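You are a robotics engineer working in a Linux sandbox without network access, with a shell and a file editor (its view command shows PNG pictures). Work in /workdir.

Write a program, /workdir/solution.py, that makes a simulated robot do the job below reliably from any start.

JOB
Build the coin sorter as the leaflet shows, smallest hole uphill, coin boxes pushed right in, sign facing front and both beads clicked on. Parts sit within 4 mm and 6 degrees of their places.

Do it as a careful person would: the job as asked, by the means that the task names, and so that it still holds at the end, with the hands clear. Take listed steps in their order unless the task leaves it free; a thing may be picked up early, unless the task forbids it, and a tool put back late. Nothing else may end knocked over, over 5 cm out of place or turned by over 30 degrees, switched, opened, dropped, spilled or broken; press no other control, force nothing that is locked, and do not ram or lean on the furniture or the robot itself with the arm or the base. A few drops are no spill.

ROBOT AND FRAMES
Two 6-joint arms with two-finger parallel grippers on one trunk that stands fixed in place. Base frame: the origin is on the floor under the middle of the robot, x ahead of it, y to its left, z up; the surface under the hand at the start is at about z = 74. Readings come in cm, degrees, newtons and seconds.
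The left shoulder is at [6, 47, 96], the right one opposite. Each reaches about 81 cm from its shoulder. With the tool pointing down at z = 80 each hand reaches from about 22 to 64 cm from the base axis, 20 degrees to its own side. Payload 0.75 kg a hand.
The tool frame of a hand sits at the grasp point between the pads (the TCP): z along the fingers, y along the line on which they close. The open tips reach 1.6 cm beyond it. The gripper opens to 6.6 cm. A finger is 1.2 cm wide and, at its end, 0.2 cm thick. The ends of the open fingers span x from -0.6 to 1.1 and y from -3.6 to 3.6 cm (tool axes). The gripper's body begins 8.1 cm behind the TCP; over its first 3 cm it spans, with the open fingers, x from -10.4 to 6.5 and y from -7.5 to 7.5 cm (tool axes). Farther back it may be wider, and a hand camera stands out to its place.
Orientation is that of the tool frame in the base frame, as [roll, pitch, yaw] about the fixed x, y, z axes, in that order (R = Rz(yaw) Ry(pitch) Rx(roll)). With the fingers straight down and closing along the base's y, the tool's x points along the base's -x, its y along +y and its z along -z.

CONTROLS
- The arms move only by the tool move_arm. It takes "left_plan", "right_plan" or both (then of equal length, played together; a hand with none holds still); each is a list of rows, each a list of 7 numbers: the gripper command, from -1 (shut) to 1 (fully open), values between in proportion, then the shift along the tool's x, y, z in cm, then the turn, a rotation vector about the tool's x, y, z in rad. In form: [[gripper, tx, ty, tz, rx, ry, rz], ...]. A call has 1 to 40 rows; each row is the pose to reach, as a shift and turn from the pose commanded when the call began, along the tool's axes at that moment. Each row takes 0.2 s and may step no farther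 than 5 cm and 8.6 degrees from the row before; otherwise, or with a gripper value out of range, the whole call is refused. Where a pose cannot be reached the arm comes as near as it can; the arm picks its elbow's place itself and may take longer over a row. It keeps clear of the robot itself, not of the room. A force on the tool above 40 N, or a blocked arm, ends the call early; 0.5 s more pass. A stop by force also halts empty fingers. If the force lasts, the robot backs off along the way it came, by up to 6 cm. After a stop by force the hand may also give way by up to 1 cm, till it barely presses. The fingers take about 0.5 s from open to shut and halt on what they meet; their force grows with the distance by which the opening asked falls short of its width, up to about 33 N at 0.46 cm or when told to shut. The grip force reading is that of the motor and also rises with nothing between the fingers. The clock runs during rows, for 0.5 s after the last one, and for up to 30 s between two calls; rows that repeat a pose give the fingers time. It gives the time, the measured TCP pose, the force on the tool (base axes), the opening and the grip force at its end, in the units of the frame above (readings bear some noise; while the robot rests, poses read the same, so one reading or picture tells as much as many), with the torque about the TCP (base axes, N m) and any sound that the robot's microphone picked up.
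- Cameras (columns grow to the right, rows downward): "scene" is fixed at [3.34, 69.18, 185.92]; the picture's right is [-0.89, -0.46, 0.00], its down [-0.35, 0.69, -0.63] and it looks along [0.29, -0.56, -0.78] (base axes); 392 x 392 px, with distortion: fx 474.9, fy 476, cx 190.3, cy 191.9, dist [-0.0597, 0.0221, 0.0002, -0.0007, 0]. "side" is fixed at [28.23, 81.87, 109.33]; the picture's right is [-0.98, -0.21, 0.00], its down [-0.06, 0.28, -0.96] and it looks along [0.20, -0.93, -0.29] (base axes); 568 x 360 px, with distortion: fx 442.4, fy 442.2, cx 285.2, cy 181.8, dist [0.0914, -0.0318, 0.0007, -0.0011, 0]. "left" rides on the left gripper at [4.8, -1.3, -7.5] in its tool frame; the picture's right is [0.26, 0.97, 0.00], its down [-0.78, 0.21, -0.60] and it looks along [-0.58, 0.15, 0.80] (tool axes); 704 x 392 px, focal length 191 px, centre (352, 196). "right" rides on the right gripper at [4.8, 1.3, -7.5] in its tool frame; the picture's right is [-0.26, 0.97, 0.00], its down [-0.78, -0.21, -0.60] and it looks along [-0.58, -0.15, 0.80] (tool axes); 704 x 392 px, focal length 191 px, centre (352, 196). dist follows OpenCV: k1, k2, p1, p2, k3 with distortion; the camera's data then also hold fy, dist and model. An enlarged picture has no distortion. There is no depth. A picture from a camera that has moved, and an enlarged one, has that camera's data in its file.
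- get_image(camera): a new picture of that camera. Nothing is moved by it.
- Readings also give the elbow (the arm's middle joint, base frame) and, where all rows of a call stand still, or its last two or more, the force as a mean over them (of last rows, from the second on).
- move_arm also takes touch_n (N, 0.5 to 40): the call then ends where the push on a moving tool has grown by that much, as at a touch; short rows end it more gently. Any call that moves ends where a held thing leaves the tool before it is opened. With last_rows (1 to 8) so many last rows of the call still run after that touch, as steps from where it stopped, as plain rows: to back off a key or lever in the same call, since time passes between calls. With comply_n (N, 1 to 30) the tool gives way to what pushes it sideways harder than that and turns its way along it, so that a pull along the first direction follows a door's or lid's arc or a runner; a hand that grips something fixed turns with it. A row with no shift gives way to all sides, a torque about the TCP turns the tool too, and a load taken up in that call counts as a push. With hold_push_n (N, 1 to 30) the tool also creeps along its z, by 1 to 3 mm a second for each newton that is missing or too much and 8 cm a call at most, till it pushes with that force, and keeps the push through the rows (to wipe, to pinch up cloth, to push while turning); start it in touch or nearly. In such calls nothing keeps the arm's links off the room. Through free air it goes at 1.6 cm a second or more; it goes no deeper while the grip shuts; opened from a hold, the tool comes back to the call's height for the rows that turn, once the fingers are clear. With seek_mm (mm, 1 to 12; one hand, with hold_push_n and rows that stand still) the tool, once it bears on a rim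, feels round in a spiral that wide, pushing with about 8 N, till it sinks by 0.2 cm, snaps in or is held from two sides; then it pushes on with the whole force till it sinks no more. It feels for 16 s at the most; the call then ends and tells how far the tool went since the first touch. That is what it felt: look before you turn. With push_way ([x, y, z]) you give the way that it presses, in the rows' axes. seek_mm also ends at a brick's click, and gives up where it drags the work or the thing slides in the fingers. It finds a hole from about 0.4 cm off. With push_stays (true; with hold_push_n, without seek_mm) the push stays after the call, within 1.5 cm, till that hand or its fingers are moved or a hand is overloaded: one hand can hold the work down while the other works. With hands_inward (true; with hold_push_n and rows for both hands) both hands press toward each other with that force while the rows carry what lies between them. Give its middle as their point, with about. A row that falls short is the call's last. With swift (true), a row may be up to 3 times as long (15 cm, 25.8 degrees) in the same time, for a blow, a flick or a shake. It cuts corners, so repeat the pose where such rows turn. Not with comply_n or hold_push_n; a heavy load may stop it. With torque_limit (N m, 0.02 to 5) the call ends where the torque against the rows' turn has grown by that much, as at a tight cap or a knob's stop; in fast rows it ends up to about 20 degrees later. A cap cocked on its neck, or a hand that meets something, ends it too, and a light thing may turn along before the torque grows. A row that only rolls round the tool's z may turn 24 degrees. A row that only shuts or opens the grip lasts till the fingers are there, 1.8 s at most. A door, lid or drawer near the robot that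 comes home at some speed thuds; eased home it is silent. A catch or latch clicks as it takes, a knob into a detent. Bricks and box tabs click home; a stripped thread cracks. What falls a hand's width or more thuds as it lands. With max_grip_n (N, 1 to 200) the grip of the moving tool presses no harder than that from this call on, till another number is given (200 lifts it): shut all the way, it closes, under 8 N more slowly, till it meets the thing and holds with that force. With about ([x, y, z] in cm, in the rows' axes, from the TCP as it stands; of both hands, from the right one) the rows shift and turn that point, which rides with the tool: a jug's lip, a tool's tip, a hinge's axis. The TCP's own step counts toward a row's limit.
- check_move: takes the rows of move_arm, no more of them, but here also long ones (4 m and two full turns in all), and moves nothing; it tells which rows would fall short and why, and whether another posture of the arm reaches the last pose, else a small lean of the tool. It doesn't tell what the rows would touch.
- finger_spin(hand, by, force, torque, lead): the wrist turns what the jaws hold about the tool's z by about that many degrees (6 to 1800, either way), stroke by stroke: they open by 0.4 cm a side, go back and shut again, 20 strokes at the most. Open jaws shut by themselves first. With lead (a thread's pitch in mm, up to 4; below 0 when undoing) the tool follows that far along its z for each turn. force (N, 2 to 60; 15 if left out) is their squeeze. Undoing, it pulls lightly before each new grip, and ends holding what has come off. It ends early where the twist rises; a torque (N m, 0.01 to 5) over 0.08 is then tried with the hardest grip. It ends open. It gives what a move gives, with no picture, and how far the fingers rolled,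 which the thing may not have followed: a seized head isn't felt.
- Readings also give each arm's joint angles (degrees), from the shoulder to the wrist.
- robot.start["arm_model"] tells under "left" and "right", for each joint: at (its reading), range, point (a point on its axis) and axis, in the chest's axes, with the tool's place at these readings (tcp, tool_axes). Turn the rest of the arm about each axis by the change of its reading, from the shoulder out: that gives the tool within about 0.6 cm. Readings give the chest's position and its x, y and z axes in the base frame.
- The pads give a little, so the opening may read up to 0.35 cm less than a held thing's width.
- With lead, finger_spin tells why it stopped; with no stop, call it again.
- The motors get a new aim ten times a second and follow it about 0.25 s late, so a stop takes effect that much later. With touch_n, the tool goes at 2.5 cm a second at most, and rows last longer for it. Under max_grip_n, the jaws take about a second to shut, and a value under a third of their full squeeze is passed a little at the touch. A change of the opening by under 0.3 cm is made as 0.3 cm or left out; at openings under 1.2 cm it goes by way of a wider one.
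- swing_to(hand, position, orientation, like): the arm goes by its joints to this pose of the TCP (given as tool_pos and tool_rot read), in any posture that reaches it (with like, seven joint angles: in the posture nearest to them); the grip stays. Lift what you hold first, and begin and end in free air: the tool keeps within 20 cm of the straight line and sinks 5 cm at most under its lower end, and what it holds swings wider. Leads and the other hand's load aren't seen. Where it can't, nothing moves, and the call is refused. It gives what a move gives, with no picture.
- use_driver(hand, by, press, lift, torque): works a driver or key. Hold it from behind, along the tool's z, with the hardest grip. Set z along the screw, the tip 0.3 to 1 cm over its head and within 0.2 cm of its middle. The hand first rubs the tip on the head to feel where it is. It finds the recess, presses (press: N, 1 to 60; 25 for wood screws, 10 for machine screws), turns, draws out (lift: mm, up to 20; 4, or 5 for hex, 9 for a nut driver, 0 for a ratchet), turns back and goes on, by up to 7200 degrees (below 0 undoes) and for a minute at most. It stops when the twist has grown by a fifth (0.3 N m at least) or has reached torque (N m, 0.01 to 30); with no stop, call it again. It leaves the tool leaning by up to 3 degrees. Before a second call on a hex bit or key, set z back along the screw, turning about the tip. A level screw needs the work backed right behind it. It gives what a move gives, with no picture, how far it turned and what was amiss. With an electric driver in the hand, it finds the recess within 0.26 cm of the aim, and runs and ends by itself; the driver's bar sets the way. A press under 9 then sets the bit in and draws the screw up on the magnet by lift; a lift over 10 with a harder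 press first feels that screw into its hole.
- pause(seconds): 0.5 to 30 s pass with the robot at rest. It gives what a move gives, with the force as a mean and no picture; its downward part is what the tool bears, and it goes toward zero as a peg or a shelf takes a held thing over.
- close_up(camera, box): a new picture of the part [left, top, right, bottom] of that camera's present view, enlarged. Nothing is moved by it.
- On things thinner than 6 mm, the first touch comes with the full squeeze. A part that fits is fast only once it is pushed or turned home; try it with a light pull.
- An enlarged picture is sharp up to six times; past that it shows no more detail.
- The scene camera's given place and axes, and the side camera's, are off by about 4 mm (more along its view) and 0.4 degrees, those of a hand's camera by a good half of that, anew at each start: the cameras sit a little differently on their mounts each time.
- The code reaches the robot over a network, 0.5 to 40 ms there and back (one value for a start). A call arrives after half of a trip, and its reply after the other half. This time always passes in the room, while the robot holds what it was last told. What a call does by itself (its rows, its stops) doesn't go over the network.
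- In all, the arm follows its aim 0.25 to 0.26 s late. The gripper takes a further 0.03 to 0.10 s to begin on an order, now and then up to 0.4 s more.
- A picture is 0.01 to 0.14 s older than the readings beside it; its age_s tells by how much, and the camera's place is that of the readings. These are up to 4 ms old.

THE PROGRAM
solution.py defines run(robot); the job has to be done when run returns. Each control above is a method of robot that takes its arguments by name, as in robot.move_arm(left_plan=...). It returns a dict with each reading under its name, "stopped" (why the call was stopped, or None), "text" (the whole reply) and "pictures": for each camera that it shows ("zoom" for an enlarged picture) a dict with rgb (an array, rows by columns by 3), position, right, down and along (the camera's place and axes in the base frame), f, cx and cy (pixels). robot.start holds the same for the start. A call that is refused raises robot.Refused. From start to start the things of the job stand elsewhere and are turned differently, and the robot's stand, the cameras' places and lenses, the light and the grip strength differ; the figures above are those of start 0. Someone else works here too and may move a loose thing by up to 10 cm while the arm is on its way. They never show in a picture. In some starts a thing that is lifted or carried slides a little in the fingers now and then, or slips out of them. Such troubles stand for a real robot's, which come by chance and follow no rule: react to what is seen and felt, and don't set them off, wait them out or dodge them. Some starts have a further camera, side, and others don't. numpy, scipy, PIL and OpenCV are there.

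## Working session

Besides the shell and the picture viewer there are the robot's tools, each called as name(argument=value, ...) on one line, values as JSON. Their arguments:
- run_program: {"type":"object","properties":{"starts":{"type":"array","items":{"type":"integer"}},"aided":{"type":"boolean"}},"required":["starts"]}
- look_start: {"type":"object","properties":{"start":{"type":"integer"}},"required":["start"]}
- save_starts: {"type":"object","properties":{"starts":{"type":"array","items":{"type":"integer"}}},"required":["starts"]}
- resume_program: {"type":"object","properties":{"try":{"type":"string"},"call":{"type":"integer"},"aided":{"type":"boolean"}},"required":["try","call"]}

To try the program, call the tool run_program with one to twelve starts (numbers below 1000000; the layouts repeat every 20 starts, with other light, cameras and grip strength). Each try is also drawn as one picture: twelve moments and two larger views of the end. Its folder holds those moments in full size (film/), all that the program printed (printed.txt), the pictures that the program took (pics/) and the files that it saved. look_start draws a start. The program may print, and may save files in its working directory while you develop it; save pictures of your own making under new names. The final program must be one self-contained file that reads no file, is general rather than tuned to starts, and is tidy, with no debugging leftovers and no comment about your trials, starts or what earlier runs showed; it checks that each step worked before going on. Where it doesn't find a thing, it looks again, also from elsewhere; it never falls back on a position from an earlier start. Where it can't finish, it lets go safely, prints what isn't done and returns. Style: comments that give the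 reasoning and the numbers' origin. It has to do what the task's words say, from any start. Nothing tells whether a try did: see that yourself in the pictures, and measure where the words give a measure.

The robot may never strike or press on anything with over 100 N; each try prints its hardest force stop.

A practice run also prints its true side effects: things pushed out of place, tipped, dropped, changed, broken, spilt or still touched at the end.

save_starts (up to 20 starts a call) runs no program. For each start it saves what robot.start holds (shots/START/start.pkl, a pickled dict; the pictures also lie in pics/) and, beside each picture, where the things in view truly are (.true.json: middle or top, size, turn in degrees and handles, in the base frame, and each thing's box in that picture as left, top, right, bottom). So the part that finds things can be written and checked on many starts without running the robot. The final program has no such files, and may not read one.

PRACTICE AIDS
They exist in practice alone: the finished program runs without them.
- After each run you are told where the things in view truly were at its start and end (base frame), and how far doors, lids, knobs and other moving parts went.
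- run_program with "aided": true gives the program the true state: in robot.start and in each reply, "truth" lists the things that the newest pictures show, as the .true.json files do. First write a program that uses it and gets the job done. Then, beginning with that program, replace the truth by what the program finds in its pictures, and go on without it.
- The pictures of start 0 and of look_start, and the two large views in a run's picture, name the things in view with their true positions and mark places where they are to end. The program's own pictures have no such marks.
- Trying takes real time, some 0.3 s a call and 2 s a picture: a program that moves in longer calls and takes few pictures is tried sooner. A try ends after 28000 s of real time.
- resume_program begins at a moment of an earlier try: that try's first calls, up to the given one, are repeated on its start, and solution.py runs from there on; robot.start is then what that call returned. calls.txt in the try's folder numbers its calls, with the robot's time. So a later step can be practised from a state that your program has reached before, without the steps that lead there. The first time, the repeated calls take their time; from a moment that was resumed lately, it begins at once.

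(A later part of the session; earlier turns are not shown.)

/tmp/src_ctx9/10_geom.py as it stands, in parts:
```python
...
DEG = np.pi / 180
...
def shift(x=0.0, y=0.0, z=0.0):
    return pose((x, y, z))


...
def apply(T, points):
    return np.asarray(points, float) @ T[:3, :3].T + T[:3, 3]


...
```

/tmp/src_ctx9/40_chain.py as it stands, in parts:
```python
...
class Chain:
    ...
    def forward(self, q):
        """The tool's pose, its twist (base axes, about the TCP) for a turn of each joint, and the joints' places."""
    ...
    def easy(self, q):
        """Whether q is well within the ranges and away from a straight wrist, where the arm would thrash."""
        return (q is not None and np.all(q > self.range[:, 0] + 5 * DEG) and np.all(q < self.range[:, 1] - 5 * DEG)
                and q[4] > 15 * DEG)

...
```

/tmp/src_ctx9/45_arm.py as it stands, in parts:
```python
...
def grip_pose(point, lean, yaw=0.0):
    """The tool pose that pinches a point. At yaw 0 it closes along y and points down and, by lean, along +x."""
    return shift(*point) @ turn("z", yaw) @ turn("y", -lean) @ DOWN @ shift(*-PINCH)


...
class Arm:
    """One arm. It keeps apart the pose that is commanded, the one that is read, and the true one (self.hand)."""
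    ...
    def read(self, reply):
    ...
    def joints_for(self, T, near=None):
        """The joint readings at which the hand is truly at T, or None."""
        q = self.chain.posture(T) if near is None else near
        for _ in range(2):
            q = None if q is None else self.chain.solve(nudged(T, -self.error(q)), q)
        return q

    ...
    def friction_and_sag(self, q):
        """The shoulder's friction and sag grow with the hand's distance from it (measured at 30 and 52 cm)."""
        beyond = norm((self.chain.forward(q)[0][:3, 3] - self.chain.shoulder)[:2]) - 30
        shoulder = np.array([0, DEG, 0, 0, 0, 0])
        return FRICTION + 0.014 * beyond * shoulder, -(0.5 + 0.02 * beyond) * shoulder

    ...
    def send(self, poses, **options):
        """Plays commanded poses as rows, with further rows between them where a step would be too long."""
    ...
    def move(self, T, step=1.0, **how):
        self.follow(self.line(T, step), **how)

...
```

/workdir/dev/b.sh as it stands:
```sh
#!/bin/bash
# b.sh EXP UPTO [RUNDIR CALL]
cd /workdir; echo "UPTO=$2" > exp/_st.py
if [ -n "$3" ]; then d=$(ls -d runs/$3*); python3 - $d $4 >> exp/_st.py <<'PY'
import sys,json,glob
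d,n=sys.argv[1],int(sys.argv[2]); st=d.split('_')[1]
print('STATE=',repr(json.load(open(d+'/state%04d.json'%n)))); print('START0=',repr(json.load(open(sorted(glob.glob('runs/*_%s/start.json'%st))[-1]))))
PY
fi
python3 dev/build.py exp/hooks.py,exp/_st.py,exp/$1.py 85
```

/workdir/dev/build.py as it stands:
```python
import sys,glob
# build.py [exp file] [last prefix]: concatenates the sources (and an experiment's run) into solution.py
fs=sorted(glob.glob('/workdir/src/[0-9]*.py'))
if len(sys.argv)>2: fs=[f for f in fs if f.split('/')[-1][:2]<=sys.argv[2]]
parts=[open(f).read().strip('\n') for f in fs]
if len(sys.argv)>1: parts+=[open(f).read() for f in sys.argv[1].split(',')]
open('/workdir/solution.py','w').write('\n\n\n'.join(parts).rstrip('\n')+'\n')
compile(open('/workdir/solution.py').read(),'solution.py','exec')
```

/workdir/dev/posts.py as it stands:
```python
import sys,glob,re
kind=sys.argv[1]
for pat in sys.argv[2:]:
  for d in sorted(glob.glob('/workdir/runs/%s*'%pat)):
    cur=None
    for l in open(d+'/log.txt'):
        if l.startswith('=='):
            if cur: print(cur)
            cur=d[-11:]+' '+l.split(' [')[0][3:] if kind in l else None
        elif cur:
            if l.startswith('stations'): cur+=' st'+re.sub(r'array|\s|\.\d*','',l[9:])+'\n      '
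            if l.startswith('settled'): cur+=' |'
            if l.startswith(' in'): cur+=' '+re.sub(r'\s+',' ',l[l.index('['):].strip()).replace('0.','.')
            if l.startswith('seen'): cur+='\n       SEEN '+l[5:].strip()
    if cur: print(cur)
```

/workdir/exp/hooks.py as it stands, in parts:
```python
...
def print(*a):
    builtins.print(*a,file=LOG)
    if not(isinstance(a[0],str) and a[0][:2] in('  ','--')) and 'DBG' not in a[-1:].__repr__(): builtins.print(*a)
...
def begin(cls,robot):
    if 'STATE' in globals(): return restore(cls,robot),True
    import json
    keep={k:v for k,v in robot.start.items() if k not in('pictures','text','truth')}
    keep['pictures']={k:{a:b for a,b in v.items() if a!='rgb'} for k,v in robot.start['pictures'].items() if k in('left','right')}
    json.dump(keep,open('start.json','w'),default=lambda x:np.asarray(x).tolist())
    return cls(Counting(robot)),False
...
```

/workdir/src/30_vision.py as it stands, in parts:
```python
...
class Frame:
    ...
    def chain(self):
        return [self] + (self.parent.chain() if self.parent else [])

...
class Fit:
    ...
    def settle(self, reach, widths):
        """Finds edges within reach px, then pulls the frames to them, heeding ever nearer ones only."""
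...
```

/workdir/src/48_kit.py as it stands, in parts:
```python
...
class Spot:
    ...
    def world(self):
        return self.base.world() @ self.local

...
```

```bash
cd /workdir; python3 dev/s.py 042 043 038 036; ls runs/042_start16 | head -20; head -c 1500 runs/042_start14/calls.txt; python3 dev/posts.py post 042 038
```

```text
042_start14 [1657 clock 2870 cpu 482] rib4Lx2 rib2Lx2 yelboxL[dbt#343, dbt#345] redboxLx2[dbt#364, !!the board is not where it was.] lefposRx2 rigposRx11[slide#448(-0.0,0.0,3), !!the right post does not go in.] sigRx4[dbt#504, !!the board is not where it was.] sigRx4 rigbeaR[dbt#546] lefbeaL[slide#580(-0.1,-0.2,5), slide#584(0.0,0.0,5), dbt#594, !!the board is not where it was.] lefbeaL[dbt#615, The coin sorter is built.]
042_start16 [1664 clock 2727 cpu 511] greboxL[slide#32(0.0,0.3,-3)] rib2L[slide#145(0.3,-0.5,-0)] greboxL[slide#235(0.3,0.3,14)] yelboxL[dbt#345] redboxLx2[dbt#363, !!the board is not where it was., dbt#385] lefposRx5 sigRx19[dbt#484, slide#494(-0.1,-0.0,-4), !!the sign does not go in.] rigbeaR[slide#591(-0.2,0.1,5)] lefbeaLx3[dbt#614, slide#621(-0.0,0.6,-3), !!the left bead does not go right in., dbt#646, dbt#652, slide#655(-0.5,-0.5,-20), slide#656(0.1,-0.1,-9), !!the left arm cannot reach., !!the left arm cannot reach., !!the left arm cannot reach., !!the left arm cannot reach., !!the left arm cannot reach., !!the left bead could not be brought to its place, dbt#662, slide#665(0.0,-0.8,-19), dbt#668, slide#670(0.1,-0.0,3), dbt#672, dbt#678, dbt#681, Not done: left bead.]
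042_start18 [1223 clock 2194 cpu 350] rib5Rx2 bacraiR[slide#178(0.1,0.6,4)] sigRx3 lefbeaR[The coin sorter is built.]
042_start19 [846 clock 1432 cpu 213] start[!!the board did not follow the hand.] rib5Rx2 ramR[dbt#178, dbt#182] redboxL[dbt#366] lefposRx20[!!the left post does not go in., !!the left post does not go in., !!the right arm cannot reach., !!the right arm cannot reach., !!the right arm cannot reach., !!the right arm cannot reach., !!the left post could not be brought to its place, Not done: left post, right post, sign, r]
043_start19 [1609 clock 2819 cpu 335] lefposRx4 rigposRx6 sigRx9[slide#466(0.7,-0.1,-1), slide#470(-0.6,0.1,1), slide#487(-0.3,-0.2,3), dbt#500] rigbeaL[dbt#534] lefbeaL[The coin sorter is built.]
038_start0 [1253 clock 2161 cpu 341] rib5Lx2 greboxL[!!the red box is not where it was.] sigRx4[slide#394(0.3,0.2,4), dbt#424] lefbeaL[The coin sorter is built.]
038_start11 [1568 clock 2666 cpu 398] rib5Lx3 rib2L[slide#130(0.3,-0.4,-0)] yelboxL[dbt#328] redboxLx2[dbt#348, !!the board is not where it was.] lefposRx7 rigposRx9 sigRx2 lefbeaL[slide#526(-0.0,-0.2,4), slide#534(-0.4,-0.4,-0), The coin sorter is built.]
038_start13 [1402 clock 2445 cpu 377] rib3Lx3 rib2Lx2 rigposRx8 sigRx3[slide#419(-0.1,0.8,3), slide#423(0.4,-0.4,-0)] lefbeaL[The coin sorter is built.]
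038_start14 [559 clock 985 cpu 147] bluboxL[!!the blue box is not where it was., !!no arm can bring the blue box to its place., !!no arm can bring the blue box to its place., !!no arm can bring the blue box to its place., !!no arm can bring the blue box to its place., !!no arm can bring the blue box to its place., !!the blue box could not be brought to its place, Not done: blue box, yellow box, red box,]
038_start15 [1471 clock 2583 cpu 393] rib3Lx3[slide#95(0.6,0.2,1), slide#99(-0.7,-0.2,1)] rib1Lx3 redboxL[dbt#391] sigRx3[dbt#464, !!the board is not where it was.] sigRx3[slide#478(-0.5,-0.3,0)] rigbeaR[dbt#499] lefbeaL[dbt#523, The coin sorter is built.]
038_start16 [711 clock 1335 cpu 182] stowalRx3 rib5Rx2 rib4Lx2 rib4Rx2 rib3Lx3[slide#124(0.6,0.2,1), slide#128(-0.6,-0.3,-0)] rib2Lx2[slide#161(0.3,-0.5,-0)] greboxL[!!the green box is not where it was.] greboxL[!!the green box is not where it was.] greboxL[!!the green box is not where it was.] greboxL[!!the green box is not where it was.] greboxL[!!the green box is not where it was.] greboxL[!!the green box is not where it was., !!the green box could not be brought to its place, Not done: green box, blue box, yellow bo]
038_start17 [1287 clock 2241 cpu 377] rib3Lx2 rib2L[slide#125(0.3,-0.5,-1)] greboxR[dbt#254] rigposRx2 sigRx6[dbt#393] lefbeaL[dbt#469, slide#472(0.0,-0.3,6), slide#480(-0.4,-0.3,-1), The coin sorter is built.]
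038_start2 [1271 clock 2209 cpu 363] rib5Lx2[slide#24(0.6,0.2,-2)] rib4Rx2 bacraiR[slide#161(0.1,0.2,4)] sigRx4[slide#390(0.5,0.1,2)] lefbeaL[slide#466(0.0,0.1,-4), slide#471(-0.0,-0.0,4), The coin sorter is built.]
036_start1 [1656 clock 2777 cpu 454] rib5Rx2 rib4Rx2 rib3Lx2[slide#109(0.6,0.2,1), slide#113(-0.7,-0.2,0)] rigposRx10 sigRx10[slide#459(0.1,-0.1,-5)] rigbeaL[dbt#504] lefbeaL[The coin sorter is built.]
036_start12 [1495 clock 2640 cpu 406] start[!!the board did not follow the hand., !!the board did not follow the hand.] stowalRx2 rib3Lx4 rib1Lx2 sigRx8[slide#470(-0.5,-0.4,1)] lefbeaR[slide#521(0.1,-0.1,4), The coin sorter is built.]
036_start14 [766 clock 1355 cpu 199] stowalRx2 rib4Lx2 slobloL[dbt#204, !!the board is not where it was.] yelboxL[!!the yellow box is not where it was., !!crash NameError: cannot access free variable fit where it is not associated with a value i]
036_start15 [517 clock 928 cpu 138] rib5Rx2 slobloL[!!the slot block is not where it was., !!crash NameError: cannot access free variable fit where it is not associated with a value i]
036_start3 [738 clock 1310 cpu 235] stowalRx2 rib5Lx2 yelboxL[!!the yellow box is not where it was., !!crash NameError: cannot access free variable fit where it is not associated with a value i]
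036_start8 [1365 clock 2424 cpu 370] rib5Rx2 rib4Lx2 rib1Lx2 slobloLx2 sigRx2 lefbeaR[The coin sorter is built.]
calls.txt
film
film.png
fit000.pkl
fit001.pkl
fit002.pkl
fit003.pkl
fit004.pkl
fit005.pkl
fit006.pkl
fit007.pkl
fit008.pkl
fit009.pkl
fit010.pkl
fit011.pkl
fit012.pkl
fit014.pkl
fit015.pkl
fit016.pkl
fit017.pkl
1 1.8 s move_arm
2 1.8 s get_image
3 2.9 s move_arm
4 2.9 s get_image
5 4.0 s move_arm
6 4.0 s get_image
7 6.0 s move_arm
8 7.1 s move_arm
9 7.1 s get_image
10 8.2 s move_arm
11 8.3 s get_image
12 9.4 s move_arm
13 9.4 s get_image
14 14.7 s move_arm
15 16.2 s move_arm
16 16.3 s get_image
17 19.6 s close_up
18 19.7 s close_up
19 24.4 s move_arm
20 26.9 s move_arm
21 26.9 s close_up
22 27.4 s close_up
23 32.1 s move_arm
24 35.0 s move_arm
25 35.0 s get_image
26 38.6 s move_arm
27 38.6 s get_image
28 43.7 s move_arm
29 46.0 s move_arm
30 46.0 s get_image
31 48.9 s close_up
32 49.0 s close_up
33 49.2 s close_up
34 49.3 s close_up
35 49.4 s close_up
36 49.6 s close_up
37 49.7 s close_up
38 54.4 s move_arm
39 55.7 s move_arm
40 55.7 s close_up
41 56.4 s close_up
42 60.3 s move_arm
43 60.3 s close_up
44 61.0 s close_up
45 63.5 s move_arm
46 63.5 s close_up
47 64.2 s close_up
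48 82.7 s move_arm
49 87.3 s move_arm
50 91.4 s move_arm
51 91.4 s get_image
52 93.7 s move_arm
53 93.7 s get_image
54 95.5 s move_arm
55 96.7 s move_arm
56 97.4 s move_arm
57 99.7 s move_arm
58 100.9 s move_arm
59 102.0 s move_arm
60 104.5 s move_arm
61 104.5 s get_image
62 106.5 s move_arm
63 112.7 s move_arm
64 117.3 s move_arm
65 121.8 s move_arm
66 126.4 s move_arm
67 127.1 s move_arm
68 127.1 s get_image
69 129.7 s move_arm
70 129.7 s close_up
71 132.4 s move_arm
72 133.5 s move_arm
73 134.6 s move_arm
74 135.7 s move_arm
75 136.5 s move_arm
76 138.6 s move_arm
77 145.1 s move_arm
78 149.6 s move_arm
79 15042_start14 left post right lean 45 st[([-5,22,19]),([-31,1,27])]
       | [.2 .15 .47] | [ .04 -.06 -.2 ] [-. .07 .01] [.07 .03 .03] [-.09 .03 .06]
       SEEN [ 0.03 -0.03 0.06 -0.4 -0.09 -0.25]
042_start14 right post right lean 45 st[([-7,32,28]),([-40,9,24])]
       | [.38 .09 .59] | [.18 .14 .43] | [.51 .03 .58] | [.07 .01 .41] | [-. .16 .1 ] [.66 .31 1.08] | [.25 .06 .35] | [.39 .32 .49] | [-.05 .03 .32] [.5 .22 1.32] | [ .5 -.04 .71] | [.12 .18 .56] st[([-6,26,23]),([-47,11,27])]
       | [-.04 .19 .08] [ .03 -.02 .08] [. .03 .13] [.07 .14 .15]
       SEEN [0.03 0.07 0.01 0.43 0.04 0.97]
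042_start16 left post right lean 45 st[([-5,22,19]),([-31,1,27])]
       | [.13 .09 .64] | [.18 .12 .59] | [.52 .26 .6 ] | [.01 .25 .48] | [-.12 .01 -.24] [-.13 -.08 -.13] [.05 .09 .03] [.19 .33 .57]
       SEEN [-0.03 0.23 0.09 0.26 -0.13 0.31]
042_start16 right post right lean 45 st[([-18,20,23]),([-4,33,22])]
       | [-.03 -.03 -.13] [-.08 -.02 -.13] [.11 .16 .47] [.09 .37 .43]
       SEEN [-0.03 0.21 0.16 0.03 -0.04 0.05]
042_start18 left post right lean 45 st[([-5,24,14]),([-33,1,22])]
       | [ .06 .02 -.09] [ .01 .01 -.03] [.06 .03 . ] [-.02 .01 .08]
       SEEN [-0.01 -0.01 0.03 0.16 -0.09 0.19]
042_start18 right post right lean 45 st[([-8,38,33]),([-39,9,24])]
       | [ .02 .1 -.01] [-.01 .09 .04] [-.06 .07 -.08] [-.01 .03 .13]
       SEEN [ 0.  -0.02 0.02 0.03 -0.  0.77]
042_start19 left post right lean 45 st[([-5,22,19]),([-31,1,27])]
       | [.31 .4 .57] | [.17 .13 .54] | [.48 .36 .54] | [-.04 .21 .52] | [.15 .41 .53] | [ .2 -.02 .57] | [.36 .43 .59] | [.06 .15 .48] | [.42 .21 .6 ] | [.02 .41 .47] st[([-5,22,19]),([-31,1,27])]
       | [.37 .35 .99] | [.27 .29 .92] | [.51 .49 .68] | [.26 .27 .5 ] | [.39 .5 .53] | [.32 .31 .44] | [.34 .35 .58] | [ .08 -.1 .77] | [ .26 -2.12 -.92] [ .11 -1.8 -.11] [ .2 -1.66 1.02] | [.06 1.16 .07] [.26 1.09 1.09]
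/038_start0 left post right lean 45 st[([-5,22,19]),([-33,1,21])]
       | [-.07 .01 .03] [-.05 -.01 -.13] [.04 .04 .03] [.04 .11 .06]
       SEEN [ 0.02 0.02 0.03 -0.12 -0.06 0.04]
/038_start0 right post right lean 45 st[([-7,33,28]),([-40,9,24])]
       | [-.07 -.02 -.08] [-.03 .03 -.04] [ .04 -.01 -.02] [ .06 -.02 .04]
       SEEN [ 0.07 -0.15 0.04 -0.66 -0.37 -0.1 ]
038_start11 left post right lean 45 st[([-5,22,19]),([-31,1,27])]
       | [.48 .32 .51] | [.37 .17 .54] | [.37 .15 .53] | [.02 .3 .46] | [-.01 .01 -.34] [ .07 .13 -.07] [ .04 .12 -.05] [.32 .23 .63] | [.27 .02 .47] | [ .18 .12 -.14] [ .13 .05 -.23] [.12 .12 .07] [.31 .2 .16]
       SEEN [ 0.01 0.  0.05 -0.79 0.1 -0.06]
038_start11 right post right lean 45 st[([-7,32,28]),([-40,9,24])]
       | [.25 .1 .62] | [.15 .04 .4 ] | [.65 .08 .53] | [ .18 -.01 .46] | [ .07 .03 -.01] [.65 .17 .98] | [ .22 -.3 .37] | [.54 .3 .46] | [ .03 -.28 .31] [ .62 -. 1.27] | [ .24 -.11 -.07] [ .36 -.15 .13] [ .33 -.12 .1 ] [ .29 -.17 .06]
       SEEN [-0.01 -0.06 0.02 0.33 0.14 0.83]
038_start13 left post right lean 45 st[([-5,21,19]),([-33,1,21])]
       | [ .08 -.07 .04] [ .08 -. -.04] [.09 .03 .09] [.03 .01 .06]
       SEEN [-0.01 0.04 0.06 0.03 -0.17 -0.2 ]
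038_start13 right post right lean 45 st[([-6,32,28]),([-39,9,24])]
       | [.36 .18 .64] | [.26 .03 .48] | [.17 .09 .12] [.72 .31 1.1 ] | [-.08 .19 .41] | [.21 .22 .47] | [.12 .01 .06] [.4 .06 .95] | [.42 .16 .05] [.82 .26 .99] | [ . -.06 .14] [-.16 -.15 .07] [-.12 -.11 .01] [-.02 -.08 .29]
       SEEN [ 0.08 -0.06 0.12 0.11 -1.25 0.93]
038_start15 left post right lean 45 st[([-5,25,14]),([-33,1,21])]
       | [-.05 .09 -.09] [-.02 .1 -.09] [-.05 .1 -.11] [-.02 .1 .04]
       SEEN [ 0.02 0.04 0.04 0.18 -0.32 0.49]
038_start15 right post right lean 45 st[([-12,24,22]),([-40,9,24])]
       | [-.02 .04 -.03] [-.02 -.02 -. ] [ . .03 -. ] [-.01 .03 -.02]
       SEEN [ 0.11 -0.03 0.05 -0.03 -0.81 0.25]
038_start17 left post right lean 45 st[([-5,22,19]),([-33,1,22])]
       | [ .08 -.01 -.05] [-.01 .04 .02] [-.04 -.14 -.02] [-.03 -.12 .04]
       SEEN [ 0.01 0.02 0.05 -0.06 -0.23 0.12]
038_start17 right post right lean 45 st[([-7,32,28]),([-39,9,24])]
       | [.31 .07 .63] | [-.02 -.04 .04] [-.01 -.05 . ] [-.05 -.12 .04] [ .05 -.14 .02]
       SEEN [ 0.06 -0.08 -0.  -0.38 -0.43 1.04]
/038_start2 left post right lean 45 st[([-5,22,19]),([-31,1,27])]
       | [ .07 . -.05] [ .02 -.03 .01] [ .04 -.06 -.03] [ .05 -.02 .04]
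       SEEN [ 0.02 0.05 0.06 0.09 -0.19 0.24]
/038_start2 right post right lean 45 st[([-7,33,28]),([-40,9,24])]
       | [-.02 .03 -.09] [ .08 .02 -.01] [ .07 -.01 .12] [.07 .05 .04]
       SEEN [ 0.05 -0.02 -0.01 -0.04 -0.29 2.16]
```

```bash
cd /workdir; cat > /tmp/creep.py <<'E'
import numpy as np,glob,sys
np.set_printoptions(precision=2,suppress=True,linewidth=200)
rows=[]
for d in sorted(glob.glob('runs/042*')+glob.glob('runs/038*')):
    M=[eval(l) for l in open(d+'/moves.txt')]
    last={}
    for i,m in enumerate(M):
        name,n,learn,held,ln,q0,goal,q,aim,h0,h,trail,fr,sag=m
        if name in last:
            j=last[name]; p=M[j]
            other=i-j-1
            rows.append((other,n-p[1],bool(p[3]) and p[3]==held,p[4],np.array(q0)-p[7],np.array(p[8])-p[7],np.array(p[10]),np.array(p[12]),np.array(p[13]),np.array(p[11]),name,d,n))
        last[name]=i
for label,sel in (('no other',lambda r:r[0]==0 and r[2]),('other',lambda r:r[0]>0 and r[2])):
    R=[r for r in rows if sel(r)]
    C=np.array([r[4] for r in R]); print(label,len(R),'rms',np.sqrt((C**2).mean(0)),'median abs',np.median(np.abs(C),0),'mean',C.mean(0))
R=[r for r in rows if r[0]>0 and r[2]]
C=np.array([r[4] for r in R]); H=np.array([r[6] for r in R]); L=np.array([r[5] for r in R])
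for k in range(6):
    print(k,[ (h,round(C[np.isclose(H[:,k],h),k].mean(),3),round(C[np.isclose(H[:,k],h),k].std(),3),np.isclose(H[:,k],h).sum()) for h in (-1,-.6,.6,1)])
for r in R[:60]: print(r[0],r[1],r[3],r[10][0],r[4],'lead',r[5],'h',r[6])
E
python3 /tmp/creep.py
```

```text
no other 3237 rms [0.02 0.03 0.06 0.11 0.06 0.12] median abs [0. 0. 0. 0. 0. 0.] mean [-0.  0. -0. -0. -0. -0.]
other 679 rms [0.07 0.26 0.29 0.39 0.21 0.41] median abs [0.05 0.17 0.22 0.08 0.1  0.08] mean [-0.01 -0.01 -0.03 -0.02 -0.04  0.03]
0 [(-1, np.float64(-0.071), np.float64(0.052), np.int64(183)), (-0.6, np.float64(-0.022), np.float64(0.052), np.int64(204)), (0.6, np.float64(0.026), np.float64(0.047), np.int64(139)), (1, np.float64(0.061), np.float64(0.05), np.int64(153))]
1 [(-1, np.float64(-0.304), np.float64(0.123), np.int64(221)), (-0.6, np.float64(-0.238), np.float64(0.167), np.int64(8)), (0.6, np.float64(0.048), np.float64(0.077), np.int64(16)), (1, np.float64(0.149), np.float64(0.161), np.int64(434))]
2 [(-1, np.float64(-0.252), np.float64(0.175), np.int64(324)), (-0.6, np.float64(-0.039), np.float64(0.177), np.int64(10)), (0.6, np.float64(0.156), np.float64(0.226), np.int64(32)), (1, np.float64(0.177), np.float64(0.198), np.int64(313))]
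3 [(-1, np.float64(-0.127), np.float64(0.472), np.int64(324)), (-0.6, np.float64(-0.038), np.float64(0.248), np.int64(50)), (0.6, np.float64(0.011), np.float64(0.114), np.int64(52)), (1, np.float64(0.108), np.float64(0.288), np.int64(253))]
4 [(-1, np.float64(-0.092), np.float64(0.197), np.int64(482)), (-0.6, np.float64(-0.02), np.float64(0.095), np.int64(20)), (0.6, np.float64(0.041), np.float64(0.082), np.int64(7)), (1, np.float64(0.103), np.float64(0.162), np.int64(170))]
5 [(-1, np.float64(-0.058), np.float64(0.267), np.int64(259)), (-0.6, np.float64(0.01), np.float64(0.083), np.int64(26)), (0.6, np.float64(-0.002), np.float64(0.073), np.int64(33)), (1, np.float64(0.095), np.float64(0.498), np.int64(361))]
1 5 45 r [ 0.01  0.18 -0.35  0.02  0.01  0.08] lead [ 0.21 -0.75  0.26  0.41 -0.66 -0.27] h [ 0.6  1.  -1.   0.6 -1.  -0.6]
1 6 6 l [ 0.05 -0.21  0.11  0.04  0.02  0.07] lead [ 0.13 -2.02  0.11 -0.04  0.33 -0.43] h [ 0.6 -1.   0.6  1.  -1.  -1. ]
1 6 52 l [-0.01  0.3  -0.47 -0.01  0.04 -0.  ] lead [-0.15 -0.15 -0.47 -0.44 -0.35 -0.03] h [-0.6  1.  -1.  -1.  -1.   1. ]
1 8 2 l [-0.16 -0.52  0.34  0.09 -0.23 -0.05] lead [-0.2  -2.58 -0.12  0.46  0.   -0.31] h [-1. -1.  1.  1. -1. -1.]
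1 9 2 l [ 0.01  0.25  0.28 -0.41 -0.19  0.31] lead [-0.17 -0.32 -0.17 -0.46 -0.26  0.52] h [-1.  1. -1. -1. -1.  1.]
1 6 25 r [-0.1  -0.29  0.28 -0.18 -0.19  0.14] lead [-0.21 -1.99  0.41 -0.39 -0.41  0.31] h [-1. -1.  1. -1. -1.  1.]
1 5 6 l [-0.04 -0.24 -0.21  0.07 -0.09 -0.12] lead [-0.23 -2.28 -0.22 -0.6  -0.08  0.07] h [-0.6 -1.  -1.   1.  -1.  -1. ]
1 6 46 l [ 0.05  0.17  0.15 -0.09 -0.02  0.04] lead [ 0.08 -0.07  0.18 -0.12 -0.29 -0.01] h [ 0.6  1.   1.  -1.  -1.   1. ]
1 6 20 r [-0.17  0.09  0.29  0.2  -0.35 -0.07] lead [-0.19 -0.32  0.57  0.14 -0.64 -0.15] h [-1.  1.  1. -1. -1.  1.]
1 4 6 l [-0.04 -0.2  -0.28  0.19  0.24 -0.14] lead [-0.06 -2.23 -0.66 -0.07  0.61 -0.05] h [-0.6 -1.  -1.   1.   1.  -1. ]
1 6 32 l [-0.07  0.09 -0.13  0.03 -0.09  0.08] lead [-0.16 -0.52  0.08 -0.05 -0.52  0.01] h [-0.6  1.  -1.   0.6 -0.6 -0.6]
1 4 54 l [-0.02  0.06 -0.15  0.05  0.   -0.05] lead [-0.17 -0.4  -0.04 -0.27 -0.6   0.12] h [-0.6  1.  -1.  -1.  -1.   1. ]
1 4 22 l [-0.02  0.01 -0.03 -0.05 -0.13  0.  ] lead [-0.2  -0.32 -0.18 -0.08 -0.57 -0.09] h [-0.6  1.  -1.  -0.6 -1.   1. ]
1 5 5 r [ 0.06 -0.17 -0.23 -0.08  0.1   0.11] lead [ 0.12 -1.38 -0.5  -0.53  0.33  0.81] h [ 0.6 -1.  -1.  -1.   1.   1. ]
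1 6 47 r [ 0.04  0.09 -0.04  0.14 -0.31 -0.24] lead [ 0.18 -0.5   0.29  0.79 -0.9  -0.77] h [ 0.6  1.  -1.   0.6 -1.  -1. ]
1 4 37 r [ 0.01  0.1  -0.21 -0.01  0.14 -0.02] lead [ 0.17 -0.23 -0.57  0.1   0.33  0.14] h [ 0.6  1.  -1.  -0.6  1.   1. ]
1 4 39 r [ 0.01 -0.01 -0.02  0.05 -0.11 -0.01] lead [ 0.24 -0.4  -0.07  0.23 -0.66 -0.02] h [ 1.   1.  -1.  -0.6 -1.   1. ]
1 5 39 l [ 0.01  0.09 -0.16 -0.11  0.07  0.12] lead [-0.05 -0.14 -0.62 -0.04  0.32 -0.17] h [-0.6  1.  -1.   0.6  1.  -1. ]
1 5 39 l [ 0.    0.11 -0.33  0.14  0.1  -0.15] lead [ 0.   -0.27 -0.34 -0.21 -0.14  0.16] h [-0.6  1.  -1.  -1.  -1.   1. ]
1 6 30 r [-0.12  0.14  0.47 -0.49 -0.68  0.07] lead [-0.19 -0.53  0.77 -0.21 -0.8  -0.08] h [-1.  1.  1. -1. -1.  1.]
1 5 5 l [ 0.14 -0.17  0.14  0.33 -0.02 -0.2 ] lead [ 0.19 -1.5   0.32 -0.05  0.18 -0.28] h [ 0.6 -1.   1.   1.  -1.  -1. ]
1 6 46 l [-0.06  0.1  -0.18 -0.13 -0.09  0.07] lead [-0.04 -0.1  -0.44 -0.2  -0.13  0.23] h [-1.  1. -1. -1. -1.  1.]
1 6 41 r [-0.12  0.07 -0.2  -0.08 -0.16  0.04] lead [-0.1  -0.13 -0.41  0.2  -0.53 -0.33] h [-1.  1. -1. -1. -1.  1.]
1 5 5 l [ 0.07 -0.12  0.14 -0.05 -0.1   0.11] lead [ 0.05 -1.71  0.34  0.9  -0.11 -1.25] h [ 1. -1.  1.  1. -1. -1.]
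1 5 53 l [-0.07  0.07 -0.15  0.01 -0.12 -0.03] lead [-0.1  -0.49  0.03 -0.17 -0.6  -0.09] h [-0.6  1.  -1.  -0.6 -1.   0.6]
1 4 38 l [ 0.01  0.03 -0.03 -0.15 -0.06  0.11] lead [-0.01 -0.19 -0.18 -0.33 -0.22  0.27] h [-0.6  1.  -1.  -1.  -1.   1. ]
1 7 9 r [-0.04 -0.32 -0.22 -0.04 -0.01  0.03] lead [-0.05 -2.03 -0.73 -0.32  0.07  0.54] h [-1. -1. -1. -1.  1.  1.]
2 12 61 r [ 0.17  0.31 -0.32 -0.07 -0.1   0.1 ] lead [ 0.39 -0.46 -0.1  -0.21 -0.52  0.19] h [ 1.  1. -1. -1. -1.  1.]
1 9 3 r [-0.11  0.22  0.19  0.17 -0.2  -0.15] lead [-0.1  -0.26  0.34  0.42 -0.63 -0.37] h [-1.  1.  1.  1. -1. -1.]
1 10 3 r [-0.02  0.03 -0.03  0.03  0.   -0.04] lead [-0.04 -0.4   0.48  0.28 -0.34 -0.14] h [-0.6  1.   1.   1.  -1.  -1. ]
2 10 53 r [-0.11  0.21  0.24 -0.04 -0.24  0.16] lead [-0.14 -0.17  0.12 -0.11 -0.36 -0.11] h [-1.  1.  1. -1. -1.  1.]
1 9 2 r [ 0.14  0.18  0.14 -0.05 -0.03 -0.06] lead [ 0.22 -0.07 -0.06 -0.14 -0.12 -0.05] h [ 1.  1.  1. -1. -1.  1.]
1 10 3 r [ 0.09  0.04  0.1  -0.66  0.16  0.7 ] lead [-0.07 -0.15  0.22  0.06 -0.11  0.17] h [-0.6  1.   1.  -1.  -1.   1. ]
2 11 56 r [ 0.17  0.4  -0.76 -0.4   0.28  0.48] lead [ 0.19 -0.41 -0.27  0.2  -0.06  0.03] h [ 1.   1.  -1.   0.6 -1.  -1. ]
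1 10 4 r [-0.1  -0.33  0.47  0.14 -0.12 -0.21] lead [-0.17 -2.7   0.33  0.49 -0.14 -0.28] h [-1. -1.  1.  1. -1. -1.]
1 10 3 r [ 0.09  0.13  0.44  0.09 -0.2  -0.12] lead [ 0.18 -0.16  0.29  0.59 -0.2  -0.68] h [ 1.  1.  1.  1. -1. -1.]
1 10 1 r [ 0.06  0.04 -0.07 -0.04 -0.15  0.02] lead [ 0.23  0.06  0.28 -0.08 -0.36  0.13] h [ 1.  1. -1.  1. -1.  1.]
1 10 2 r [-0.05 -0.05  0.2   0.26 -0.1   0.01] lead [-0.24  0.27  1.14 -0.2  -0.19 -0.56] h [-1.  1.  1.  1. -1. -1.]
1 10 1 r [-0.06 -0.27 -0.03  0.    0.08  0.05] lead [-0.05 -2.58 -0.26  0.13  0.05 -0.06] h [-1. -1. -1.  1.  1. -1.]
1 10 3 r [-0.04  0.19  0.02 -0.02  0.    0.08] lead [-0.09 -0.57  0.95  0.62 -0.61 -0.54] h [-0.6  1.   1.   1.  -1.  -1. ]
1 10 4 r [-0.02  0.01  0.27 -0.01 -0.18 -0.03] lead [-0.04 -0.46  0.48  0.37 -0.7  -0.08] h [-1.  1.  1.  1. -1. -1.]
1 11 3 r [-0.02  0.18 -0.1   0.5   0.23 -0.36] lead [-0.08 -0.08  0.42  0.55 -0.16 -0.64] h [-0.6  1.   1.   1.  -1.  -1. ]
2 9 62 r [-0.03  0.2  -0.4   0.07  0.01  0.03] lead [-0.1  -0.07 -0.7   0.26 -0.02 -0.34] h [-1.   1.  -1.   1.  -0.6 -1. ]
1 8 3 r [-0.04  0.18  0.06  0.03  0.02 -0.05] lead [-0.29 -0.27  0.27  0.07 -0.52 -0.39] h [-1.  1.  1. -1. -1.  1.]
1 9 1 r [ 0.08  0.05  0.39 -1.35 -0.06  0.71] lead [ 0.1  -0.31  0.67 -0.63 -0.52  0.45] h [ 0.6  1.   1.  -1.  -1.   1. ]
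1 5 5 l [-0.07 -0.31  0.21  0.    0.09  0.02] lead [-0.11 -1.99 -0.09  0.09  0.92 -0.17] h [-0.6 -1.   1.   0.6  1.  -1. ]
2 11 44 l [-0.02  0.26 -0.28 -0.33 -0.21  0.34] lead [-0.07 -0.08 -0.69 -0.05 -0.43  0.06] h [-0.6  1.  -1.  -1.  -1.   1. ]
1 8 3 l [-0.11  0.17  0.12  0.17 -0.03 -0.24] lead [-0.02 -0.03 -0.01 -0.58 -0.15  0.54] h [-1.  1.  1. -1. -1.  1.]
1 9 1 l [ 0.02  0.03  0.62 -0.84 -0.85  0.73] lead [ 0.08 -2.71  0.54 -1.11 -0.61  0.85] h [-1. -1.  1. -1. -1.  1.]
1 5 46 r [ 0.02  0.11 -0.25  0.02 -0.06 -0.01] lead [ 0.03 -0.55  0.01  0.34 -0.56 -0.43] h [ 0.6  1.  -1.   0.6 -1.  -0.6]
1 6 52 l [ 0.01  0.17 -0.29 -0.06 -0.05  0.01] lead [-0.07 -0.17 -0.2  -0.47 -0.33  0.13] h [-0.6  1.  -1.  -1.  -1.   1. ]
1 8 2 l [-0.08 -0.5   0.29  0.11 -0.18  0.06] lead [-0.12 -2.94  0.25  0.02 -0.11  0.08] h [-1. -1.  1.  1. -1.  1.]
1 7 4 l [-0.04  0.16 -0.33  0.17  0.18 -0.09] lead [-0.07  0.58  0.23  0.2   0.02  0.51] h [ 0.6  1.   1.  -1.  -1.   1. ]
1 7 2 l [ 0.1  -0.48  0.01 -0.03  0.11  0.06] lead [ 0.17 -3.02  0.31 -0.33  0.12  0.17] h [ 1.  -1.   1.   1.   1.   0.6]
2 14 4 l [-0.14  0.86 -0.09  0.12 -0.49  0.38] lead [-0.31  0.24  0.49 -0.13 -0.13  0.59] h [-1.  1.  1. -1. -1.  1.]
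1 6 25 r [-0.09 -0.3   0.32 -0.12 -0.17  0.05] lead [-0.18 -2.24  0.37  0.2  -0.39 -0.14] h [-1. -1.  1. -1. -1.  1.]
1 5 6 l [ 0.01 -0.32 -0.09 -0.55 -0.1   0.16] lead [-0.01 -2.44 -0.23 -0.93  0.06  0.35] h [ 0.6 -1.  -1.   1.  -1.  -1. ]
1 6 47 l [-0.    0.12  0.17 -0.08 -0.06  0.04] lead [ 0.04 -0.29  0.59 -0.64 -0.31  0.3 ] h [ 0.6  1.   1.  -1.  -1.   1. ]
1 6 20 r [-0.1   0.12  0.22  0.09 -0.19 -0.16] lead [-0.2  -0.3   0.49 -0.03 -0.56  0.02] h [-1.  1.  1. -1. -1.  1.]
1 4 6 l [ 0.08 -0.21 -0.32  0.02  0.17  0.04] lead [ 0.07 -2.7  -0.33 -0.49  0.14  0.1 ] h [-0.6 -1.  -1.   1.   1.  -1. ]
```

```bash
cd /workdir; cat > exp/e6.py <<'E'
def run(robot):
    import time
    S,resumed=begin(Worker,robot)
    R=S.left.robot
    a=S.right
    def show(tag,rep):
        if 'right_tool_pos' in rep: builtins.print(tag,'t %.1f'%rep['clock'],np.array(rep['right_tool_pos']),np.array(rep['right_tool_rot']),np.array(rep['right_joint angles']))
        else: builtins.print(tag,'no readings',list(rep), rep['pictures'][list(rep['pictures'])[0]]['position'])
    for mode in ('compute','pause','other','still'):
        for d in ((3,2,-3),(-3,-2,3)):
            a.move(shift(*d)@a.hand.world(),step=0.6,learn=0.5); show(mode+' moved',R.last)
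            for k in range(4):
                if mode=='compute':
                    time.sleep(1.0); show('  ',R.get_image(camera='right'))
                elif mode=='pause': show('  ',R.pause(seconds=1.0))
                elif mode=='other':
                    S.left.move(shift(z=(-1)**k)@S.left.hand.world()); show('  ',R.last)
                else:
                    a.send([a.aim]*2); show('  ',R.last)
E
dev/b.sh e6 19
```

```text
(no output)
```

run_program(starts=[0])

```text
start 0: the program ran to its end; ended at 58 s after 40 calls; force stops 0; side effects: none; picture: runs/044_start0/film.png
truly, at the start (base frame, cm): stop wall middle [38.4, -37.7, 77.7], turned -85.0 degrees; upright rib middle [56.0, 18.7, 81.0], turned -90.0 degrees; upright rib middle [56.0, 33.7, 80.5], turned -90.0 degrees; upright rib middle [56.0, 13.7, 80.1], turned -90.0 degrees; upright rib middle [56.0, 23.7, 79.6], turned -90.0 degrees; upright rib middle [56.0, 28.7, 79.6], turned -90.0 degrees; holed ramp middle [32.9, -38.2, 75.6], turned -85.0 degrees; side rail middle [53.7, -36.2, 80.0], turned -85.0 degrees; side rail middle [48.9, -36.7, 80.0], turned -85.0 degrees; coin slot block middle [33.2, 29.7, 75.6], turned 0.0 degrees; coin box middle [43.7, 20.3, 76.1], turned -90.0 degrees; coin box middle [43.7, 33.9, 76.1], turned -90.0 degrees; coin box middle [43.7, 13.5, 76.1], turned -90.0 degrees; coin box middle [43.7, 27.1, 76.1], turned -90.0 degrees; sign post middle [58.3, -30.8, 84.1], turned -85.0 degrees; sign post middle [59.3, -40.8, 84.1], turned -85.0 degrees
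truly, at the end (base frame, cm): stop wall middle [38.4, -37.7, 77.7], turned -85.0 degrees; upright rib middle [56.0, 18.7, 81.0], turned -90.0 degrees; upright rib middle [56.0, 33.7, 80.5], turned -90.0 degrees; upright rib middle [56.0, 13.7, 80.1], turned -90.0 degrees; upright rib middle [56.0, 23.7, 79.6], turned -90.0 degrees; upright rib middle [56.0, 28.7, 79.6], turned -90.0 degrees; holed ramp middle [32.9, -38.2, 75.6], turned -85.0 degrees; side rail middle [53.7, -36.2, 80.0], turned -85.0 degrees; side rail middle [48.9, -36.7, 80.0], turned -85.0 degrees; coin slot block middle [33.2, 29.7, 75.6], turned 0.0 degrees; coin box middle [43.7, 20.3, 76.1], turned -90.0 degrees; coin box middle [43.7, 33.9, 76.1], turned -90.0 degrees; coin box middle [43.7, 13.5, 76.1], turned -90.0 degrees; coin box middle [43.7, 27.1, 76.1], turned -90.0 degrees; sign post middle [58.3, -30.8, 84.1], turned -85.0 degrees; sign post middle [59.3, -40.8, 84.1], turned -85.0 degrees
[28.4 16.2  0.  90.   0.  75.  28.3]
   t 21.8 [ 43.36 -26.78  94.79] [-179.4   -1.1 -179.9] [28.5 16.2  0.  90.   0.  75.  28.3]
pause moved t 24.3 [ 40.24 -28.85  97.72] [-179.4   -1.  -179.7] [27.9  8.   0.  95.9  0.  77.3 27.6]
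   t 25.8 [ 40.22 -28.88  97.73] [-179.4   -1.  -179.8] [27.9  7.9  0.  96.   0.  77.3 27.6]
   t 27.4 [ 40.2  -28.9   97.73] [-179.4   -1.1 -179.8] [27.9  7.9  0.  96.   0.  77.3 27.6]
   t 28.9 [ 40.21 -28.89  97.73] [-179.4   -1.1 -179.8] [27.9  7.9  0.  96.   0.  77.4 27.6]
   t 30.4 [ 40.2  -28.91  97.74] [-179.4   -1.1 -179.8] [27.9  7.8  0.  96.1  0.  77.4 27.6]
other moved t 32.9 [ 43.22 -26.92  94.59] [-179.3   -1.2 -179.8] [28.3 16.2  0.  90.5  0.  74.8 28.1]
   t 34.2 [ 43.26 -26.89  94.59] [-179.3   -1.2 -179.8] [28.4 16.2  0.  90.4  0.  74.8 28.1]
   t 35.5 [ 43.28 -26.85  94.57] [-179.3   -1.2 -179.8] [28.4 16.2  0.  90.4  0.  74.8 28.1]
   t 36.8 [ 43.3  -26.83  94.58] [-179.4   -1.1 -179.8] [28.4 16.2  0.  90.3  0.  74.8 28.1]
   t 38.1 [ 43.32 -26.81  94.59] [-179.4   -1.1 -179.8] [28.4 16.3  0.  90.3  0.  74.7 28.1]
other moved t 40.7 [ 40.23 -28.81  97.67] [-179.5   -0.8 -179.7] [28.   7.9  0.  96.2  0.  77.  27.6]
   t 42.0 [ 40.2  -28.86  97.66] [-179.5   -0.9 -179.7] [27.9  7.8  0.  96.2  0.  77.  27.6]
   t 43.3 [ 40.19 -28.88  97.66] [-179.5   -0.9 -179.7] [27.9  7.8  0.  96.3  0.  77.  27.6]
   t 44.6 [ 40.17 -28.9   97.67] [-179.5   -0.9 -179.7] [27.9  7.7  0.  96.3  0.  77.  27.6]
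   t 45.9 [ 40.16 -28.91  97.67] [-179.5   -0.9 -179.7] [27.9  7.7  0.  96.4  0.  77.  27.6]
still moved t 48.4 [ 43.24 -26.9   94.55] [-179.4   -1.1 -179.7] [28.3 16.1  0.  90.7  0.  74.5 28. ]
   t 49.4 [ 43.26 -26.88  94.56] [-179.4   -1.1 -179.7] [28.3 16.1  0.  90.6  0.  74.5 28. ]
   t 50.3 [ 43.28 -26.87  94.57] [-179.4   -1.  -179.7] [28.4 16.1  0.  90.6  0.  74.5 28. ]
   t 51.2 [ 43.29 -26.85  94.58] [-179.4   -1.  -179.7] [28.4 16.1  0.  90.6  0.  74.5 28. ]
   t 52.1 [ 43.3  -26.86  94.6 ] [-179.5   -1.  -179.7] [28.4 16.1  0.  90.5  0.  74.5 28. ]
still moved t 54.6 [ 40.26 -28.88  97.66] [-179.6   -0.7 -179.7] [27.9  7.8  0.  96.3  0.  76.8 27.5]
   t 55.5 [ 40.24 -28.9   97.66] [-179.6   -0.7 -179.7] [27.9  7.7  0.  96.3  0.  76.8 27.5]
   t 56.4 [ 40.23 -28.91  97.66] [-179.6   -0.7 -179.7] [27.9  7.7  0.  96.4  0.  76.8 27.5]
   t 57.4 [ 40.22 -28.93  97.66] [-179.6   -0.7 -179.7] [27.9  7.7  0.  96.4  0.  76.8 27.5]
   t 58.3 [ 40.2  -28.92  97.66] [-179.6   -0.8 -179.7] [27.8  7.7  0.  96.4  0.  76.8 27.5]
```

```bash
cd /workdir; cat runs/044_start0/printed.txt | head -24
```

```text
compute moved t 2.7 [ 43.26 -26.99  94.78] [-179.4   -1.  -179.9] [28.2 15.8  0.  90.6  0.  74.7 28.1]
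   no readings ['stopped', 'text', 'taken', 'pictures'] [ 38.66 -25.64 102.29]
   no readings ['stopped', 'text', 'taken', 'pictures'] [ 38.67 -25.63 102.3 ]
   no readings ['stopped', 'text', 'taken', 'pictures'] [ 38.68 -25.61 102.31]
   no readings ['stopped', 'text', 'taken', 'pictures'] [ 38.69 -25.6  102.31]
compute moved t 9.2 [ 40.27 -28.84  97.77] [-179.5   -1.  -179.8] [27.9  7.9  0.  95.9  0.  77.4 27.7]
   no readings ['stopped', 'text', 'taken', 'pictures'] [ 35.65 -27.57 105.28]
   no readings ['stopped', 'text', 'taken', 'pictures'] [ 35.64 -27.58 105.28]
   no readings ['stopped', 'text', 'taken', 'pictures'] [ 35.62 -27.59 105.28]
   no readings ['stopped', 'text', 'taken', 'pictures'] [ 35.61 -27.61 105.29]
pause moved t 15.8 [ 43.25 -26.85  94.75] [-179.3   -1.2 -179.9] [28.4 16.2  0.  90.2  0.  75.1 28.3]
   t 17.3 [ 43.28 -26.82  94.77] [-179.3   -1.2 -179.9] [28.4 16.2  0.  90.1  0.  75.1 28.3]
   t 18.8 [ 43.32 -26.81  94.78] [-179.4   -1.1 -179.9] [28.4 16.2  0.  90.1  0.  75.1 28.3]
   t 20.3 [ 43.34 -26.79  94.78] [-179.4   -1.1 -179.9] [28.4 16.2  0.  90.   0.  75.  28.3]
   t 21.8 [ 43.36 -26.78  94.79] [-179.4   -1.1 -179.9] [28.5 16.2  0.  90.   0.  75.  28.3]
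pause moved t 24.3 [ 40.24 -28.85  97.72] [-179.4   -1.  -179.7] [27.9  8.   0.  95.9  0.  77.3 27.6]
   t 25.8 [ 40.22 -28.88  97.73] [-179.4   -1.  -179.8] [27.9  7.9  0.  96.   0.  77.3 27.6]
   t 27.4 [ 40.2  -28.9   97.73] [-179.4   -1.1 -179.8] [27.9  7.9  0.  96.   0.  77.3 27.6]
   t 28.9 [ 40.21 -28.89  97.73] [-179.4   -1.1 -179.8] [27.9  7.9  0.  96.   0.  77.4 27.6]
   t 30.4 [ 40.2  -28.91  97.74] [-179.4   -1.1 -179.8] [27.9  7.8  0.  96.1  0.  77.4 27.6]
other moved t 32.9 [ 43.22 -26.92  94.59] [-179.3   -1.2 -179.8] [28.3 16.2  0.  90.5  0.  74.8 28.1]
   t 34.2 [ 43.26 -26.89  94.59] [-179.3   -1.2 -179.8] [28.4 16.2  0.  90.4  0.  74.8 28.1]
   t 35.5 [ 43.28 -26.85  94.57] [-179.3   -1.2 -179.8] [28.4 16.2  0.  90.4  0.  74.8 28.1]
   t 36.8 [ 43.3  -26.83  94.58] [-179.4   -1.1 -179.8] [28.4 16.2  0.  90.3  0.  74.8 28.1]
```

```bash
cd /workdir; cat > exp/e6.py <<'E'
def follow2(self, path, learn=0.0, hold=3):
    poses, reached, heading = [], self.q, np.zeros(6)
    for n, q in enumerate(path):
        friction, sag = self.friction_and_sag(q)
        moves = np.abs(q - reached) > 0.04 * DEG
        heading = np.where(moves, np.sign(q - reached), 0.6 * np.sign(heading))
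        lead = sag + self.trail + friction * heading
        if n == 0:
            poses.append(self.chain.forward(reached + lead)[0])
        reached = np.where(moves, q, reached)
        poses.append(self.chain.forward(q + lead)[0])
    self.aim_q = q + sag + self.trail
    self.send(poses + poses[-1:] * hold + [self.chain.forward(self.aim_q)[0]])
    miss = path[-1] - self.q
    self.heading=heading
    self.trail = self.trail + learn * np.where((np.abs(heading) == 1) | (np.abs(miss) > 0.1 * DEG), miss, 0)
def run(robot):
    import time
    S,resumed=begin(Worker,robot)
    R=S.left.robot
    a=S.right
    old=Arm.follow
    rng=np.random.default_rng(1)
    for T0 in (grip_pose((50,-12,95),45,0),grip_pose((47,-20,88),25,90),grip_pose((36,-30,92),30,10)):
      if not a.chain.easy(a.joints_for(T0)): print('skip'); continue
      for name,f in (('old',old),('new2',lambda s,p,learn=0:follow2(s,p,learn,2)),('new4',lambda s,p,learn=0:follow2(s,p,learn,4))):
        Arm.follow=f; a.trail=np.zeros(6); rng=np.random.default_rng(1)
        a.move(T0,step=2,learn=.8)
        first,after,creep,tries=[],[],[],[]
        tip=np.array([-11,0,11.])
        for k in range(10):
            T=shift(*rng.normal(size=3)*[.3,.3,.3]+[0,0,(-1)**k*.8])@T0
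            a.move(T,step=.5,learn=.5); first.append(a.miss(T,tip))
            p=apply(a.hand.world(),tip); a.read(R.pause(seconds=2.5)); creep.append(apply(a.hand.world(),tip)-p)
            T=shift(*rng.normal(size=3)*.08+[0,0,-.25])@T
            n=R.n; a.settle(T,tip,(.06,.06,.2),tries=12); tries.append(R.n-n)
            T=shift(0,0,-.7)@T; a.move(T,step=.35,learn=.4); after.append(a.miss(T,tip))
        rms=lambda x:np.sqrt(np.mean(np.square(x),0))
        print(name,'first',rms(first),'creep/3s',rms(creep),'tries',tries,'insert',rms(after))
E
dev/b.sh e6 19
```

```text
(no output)
```

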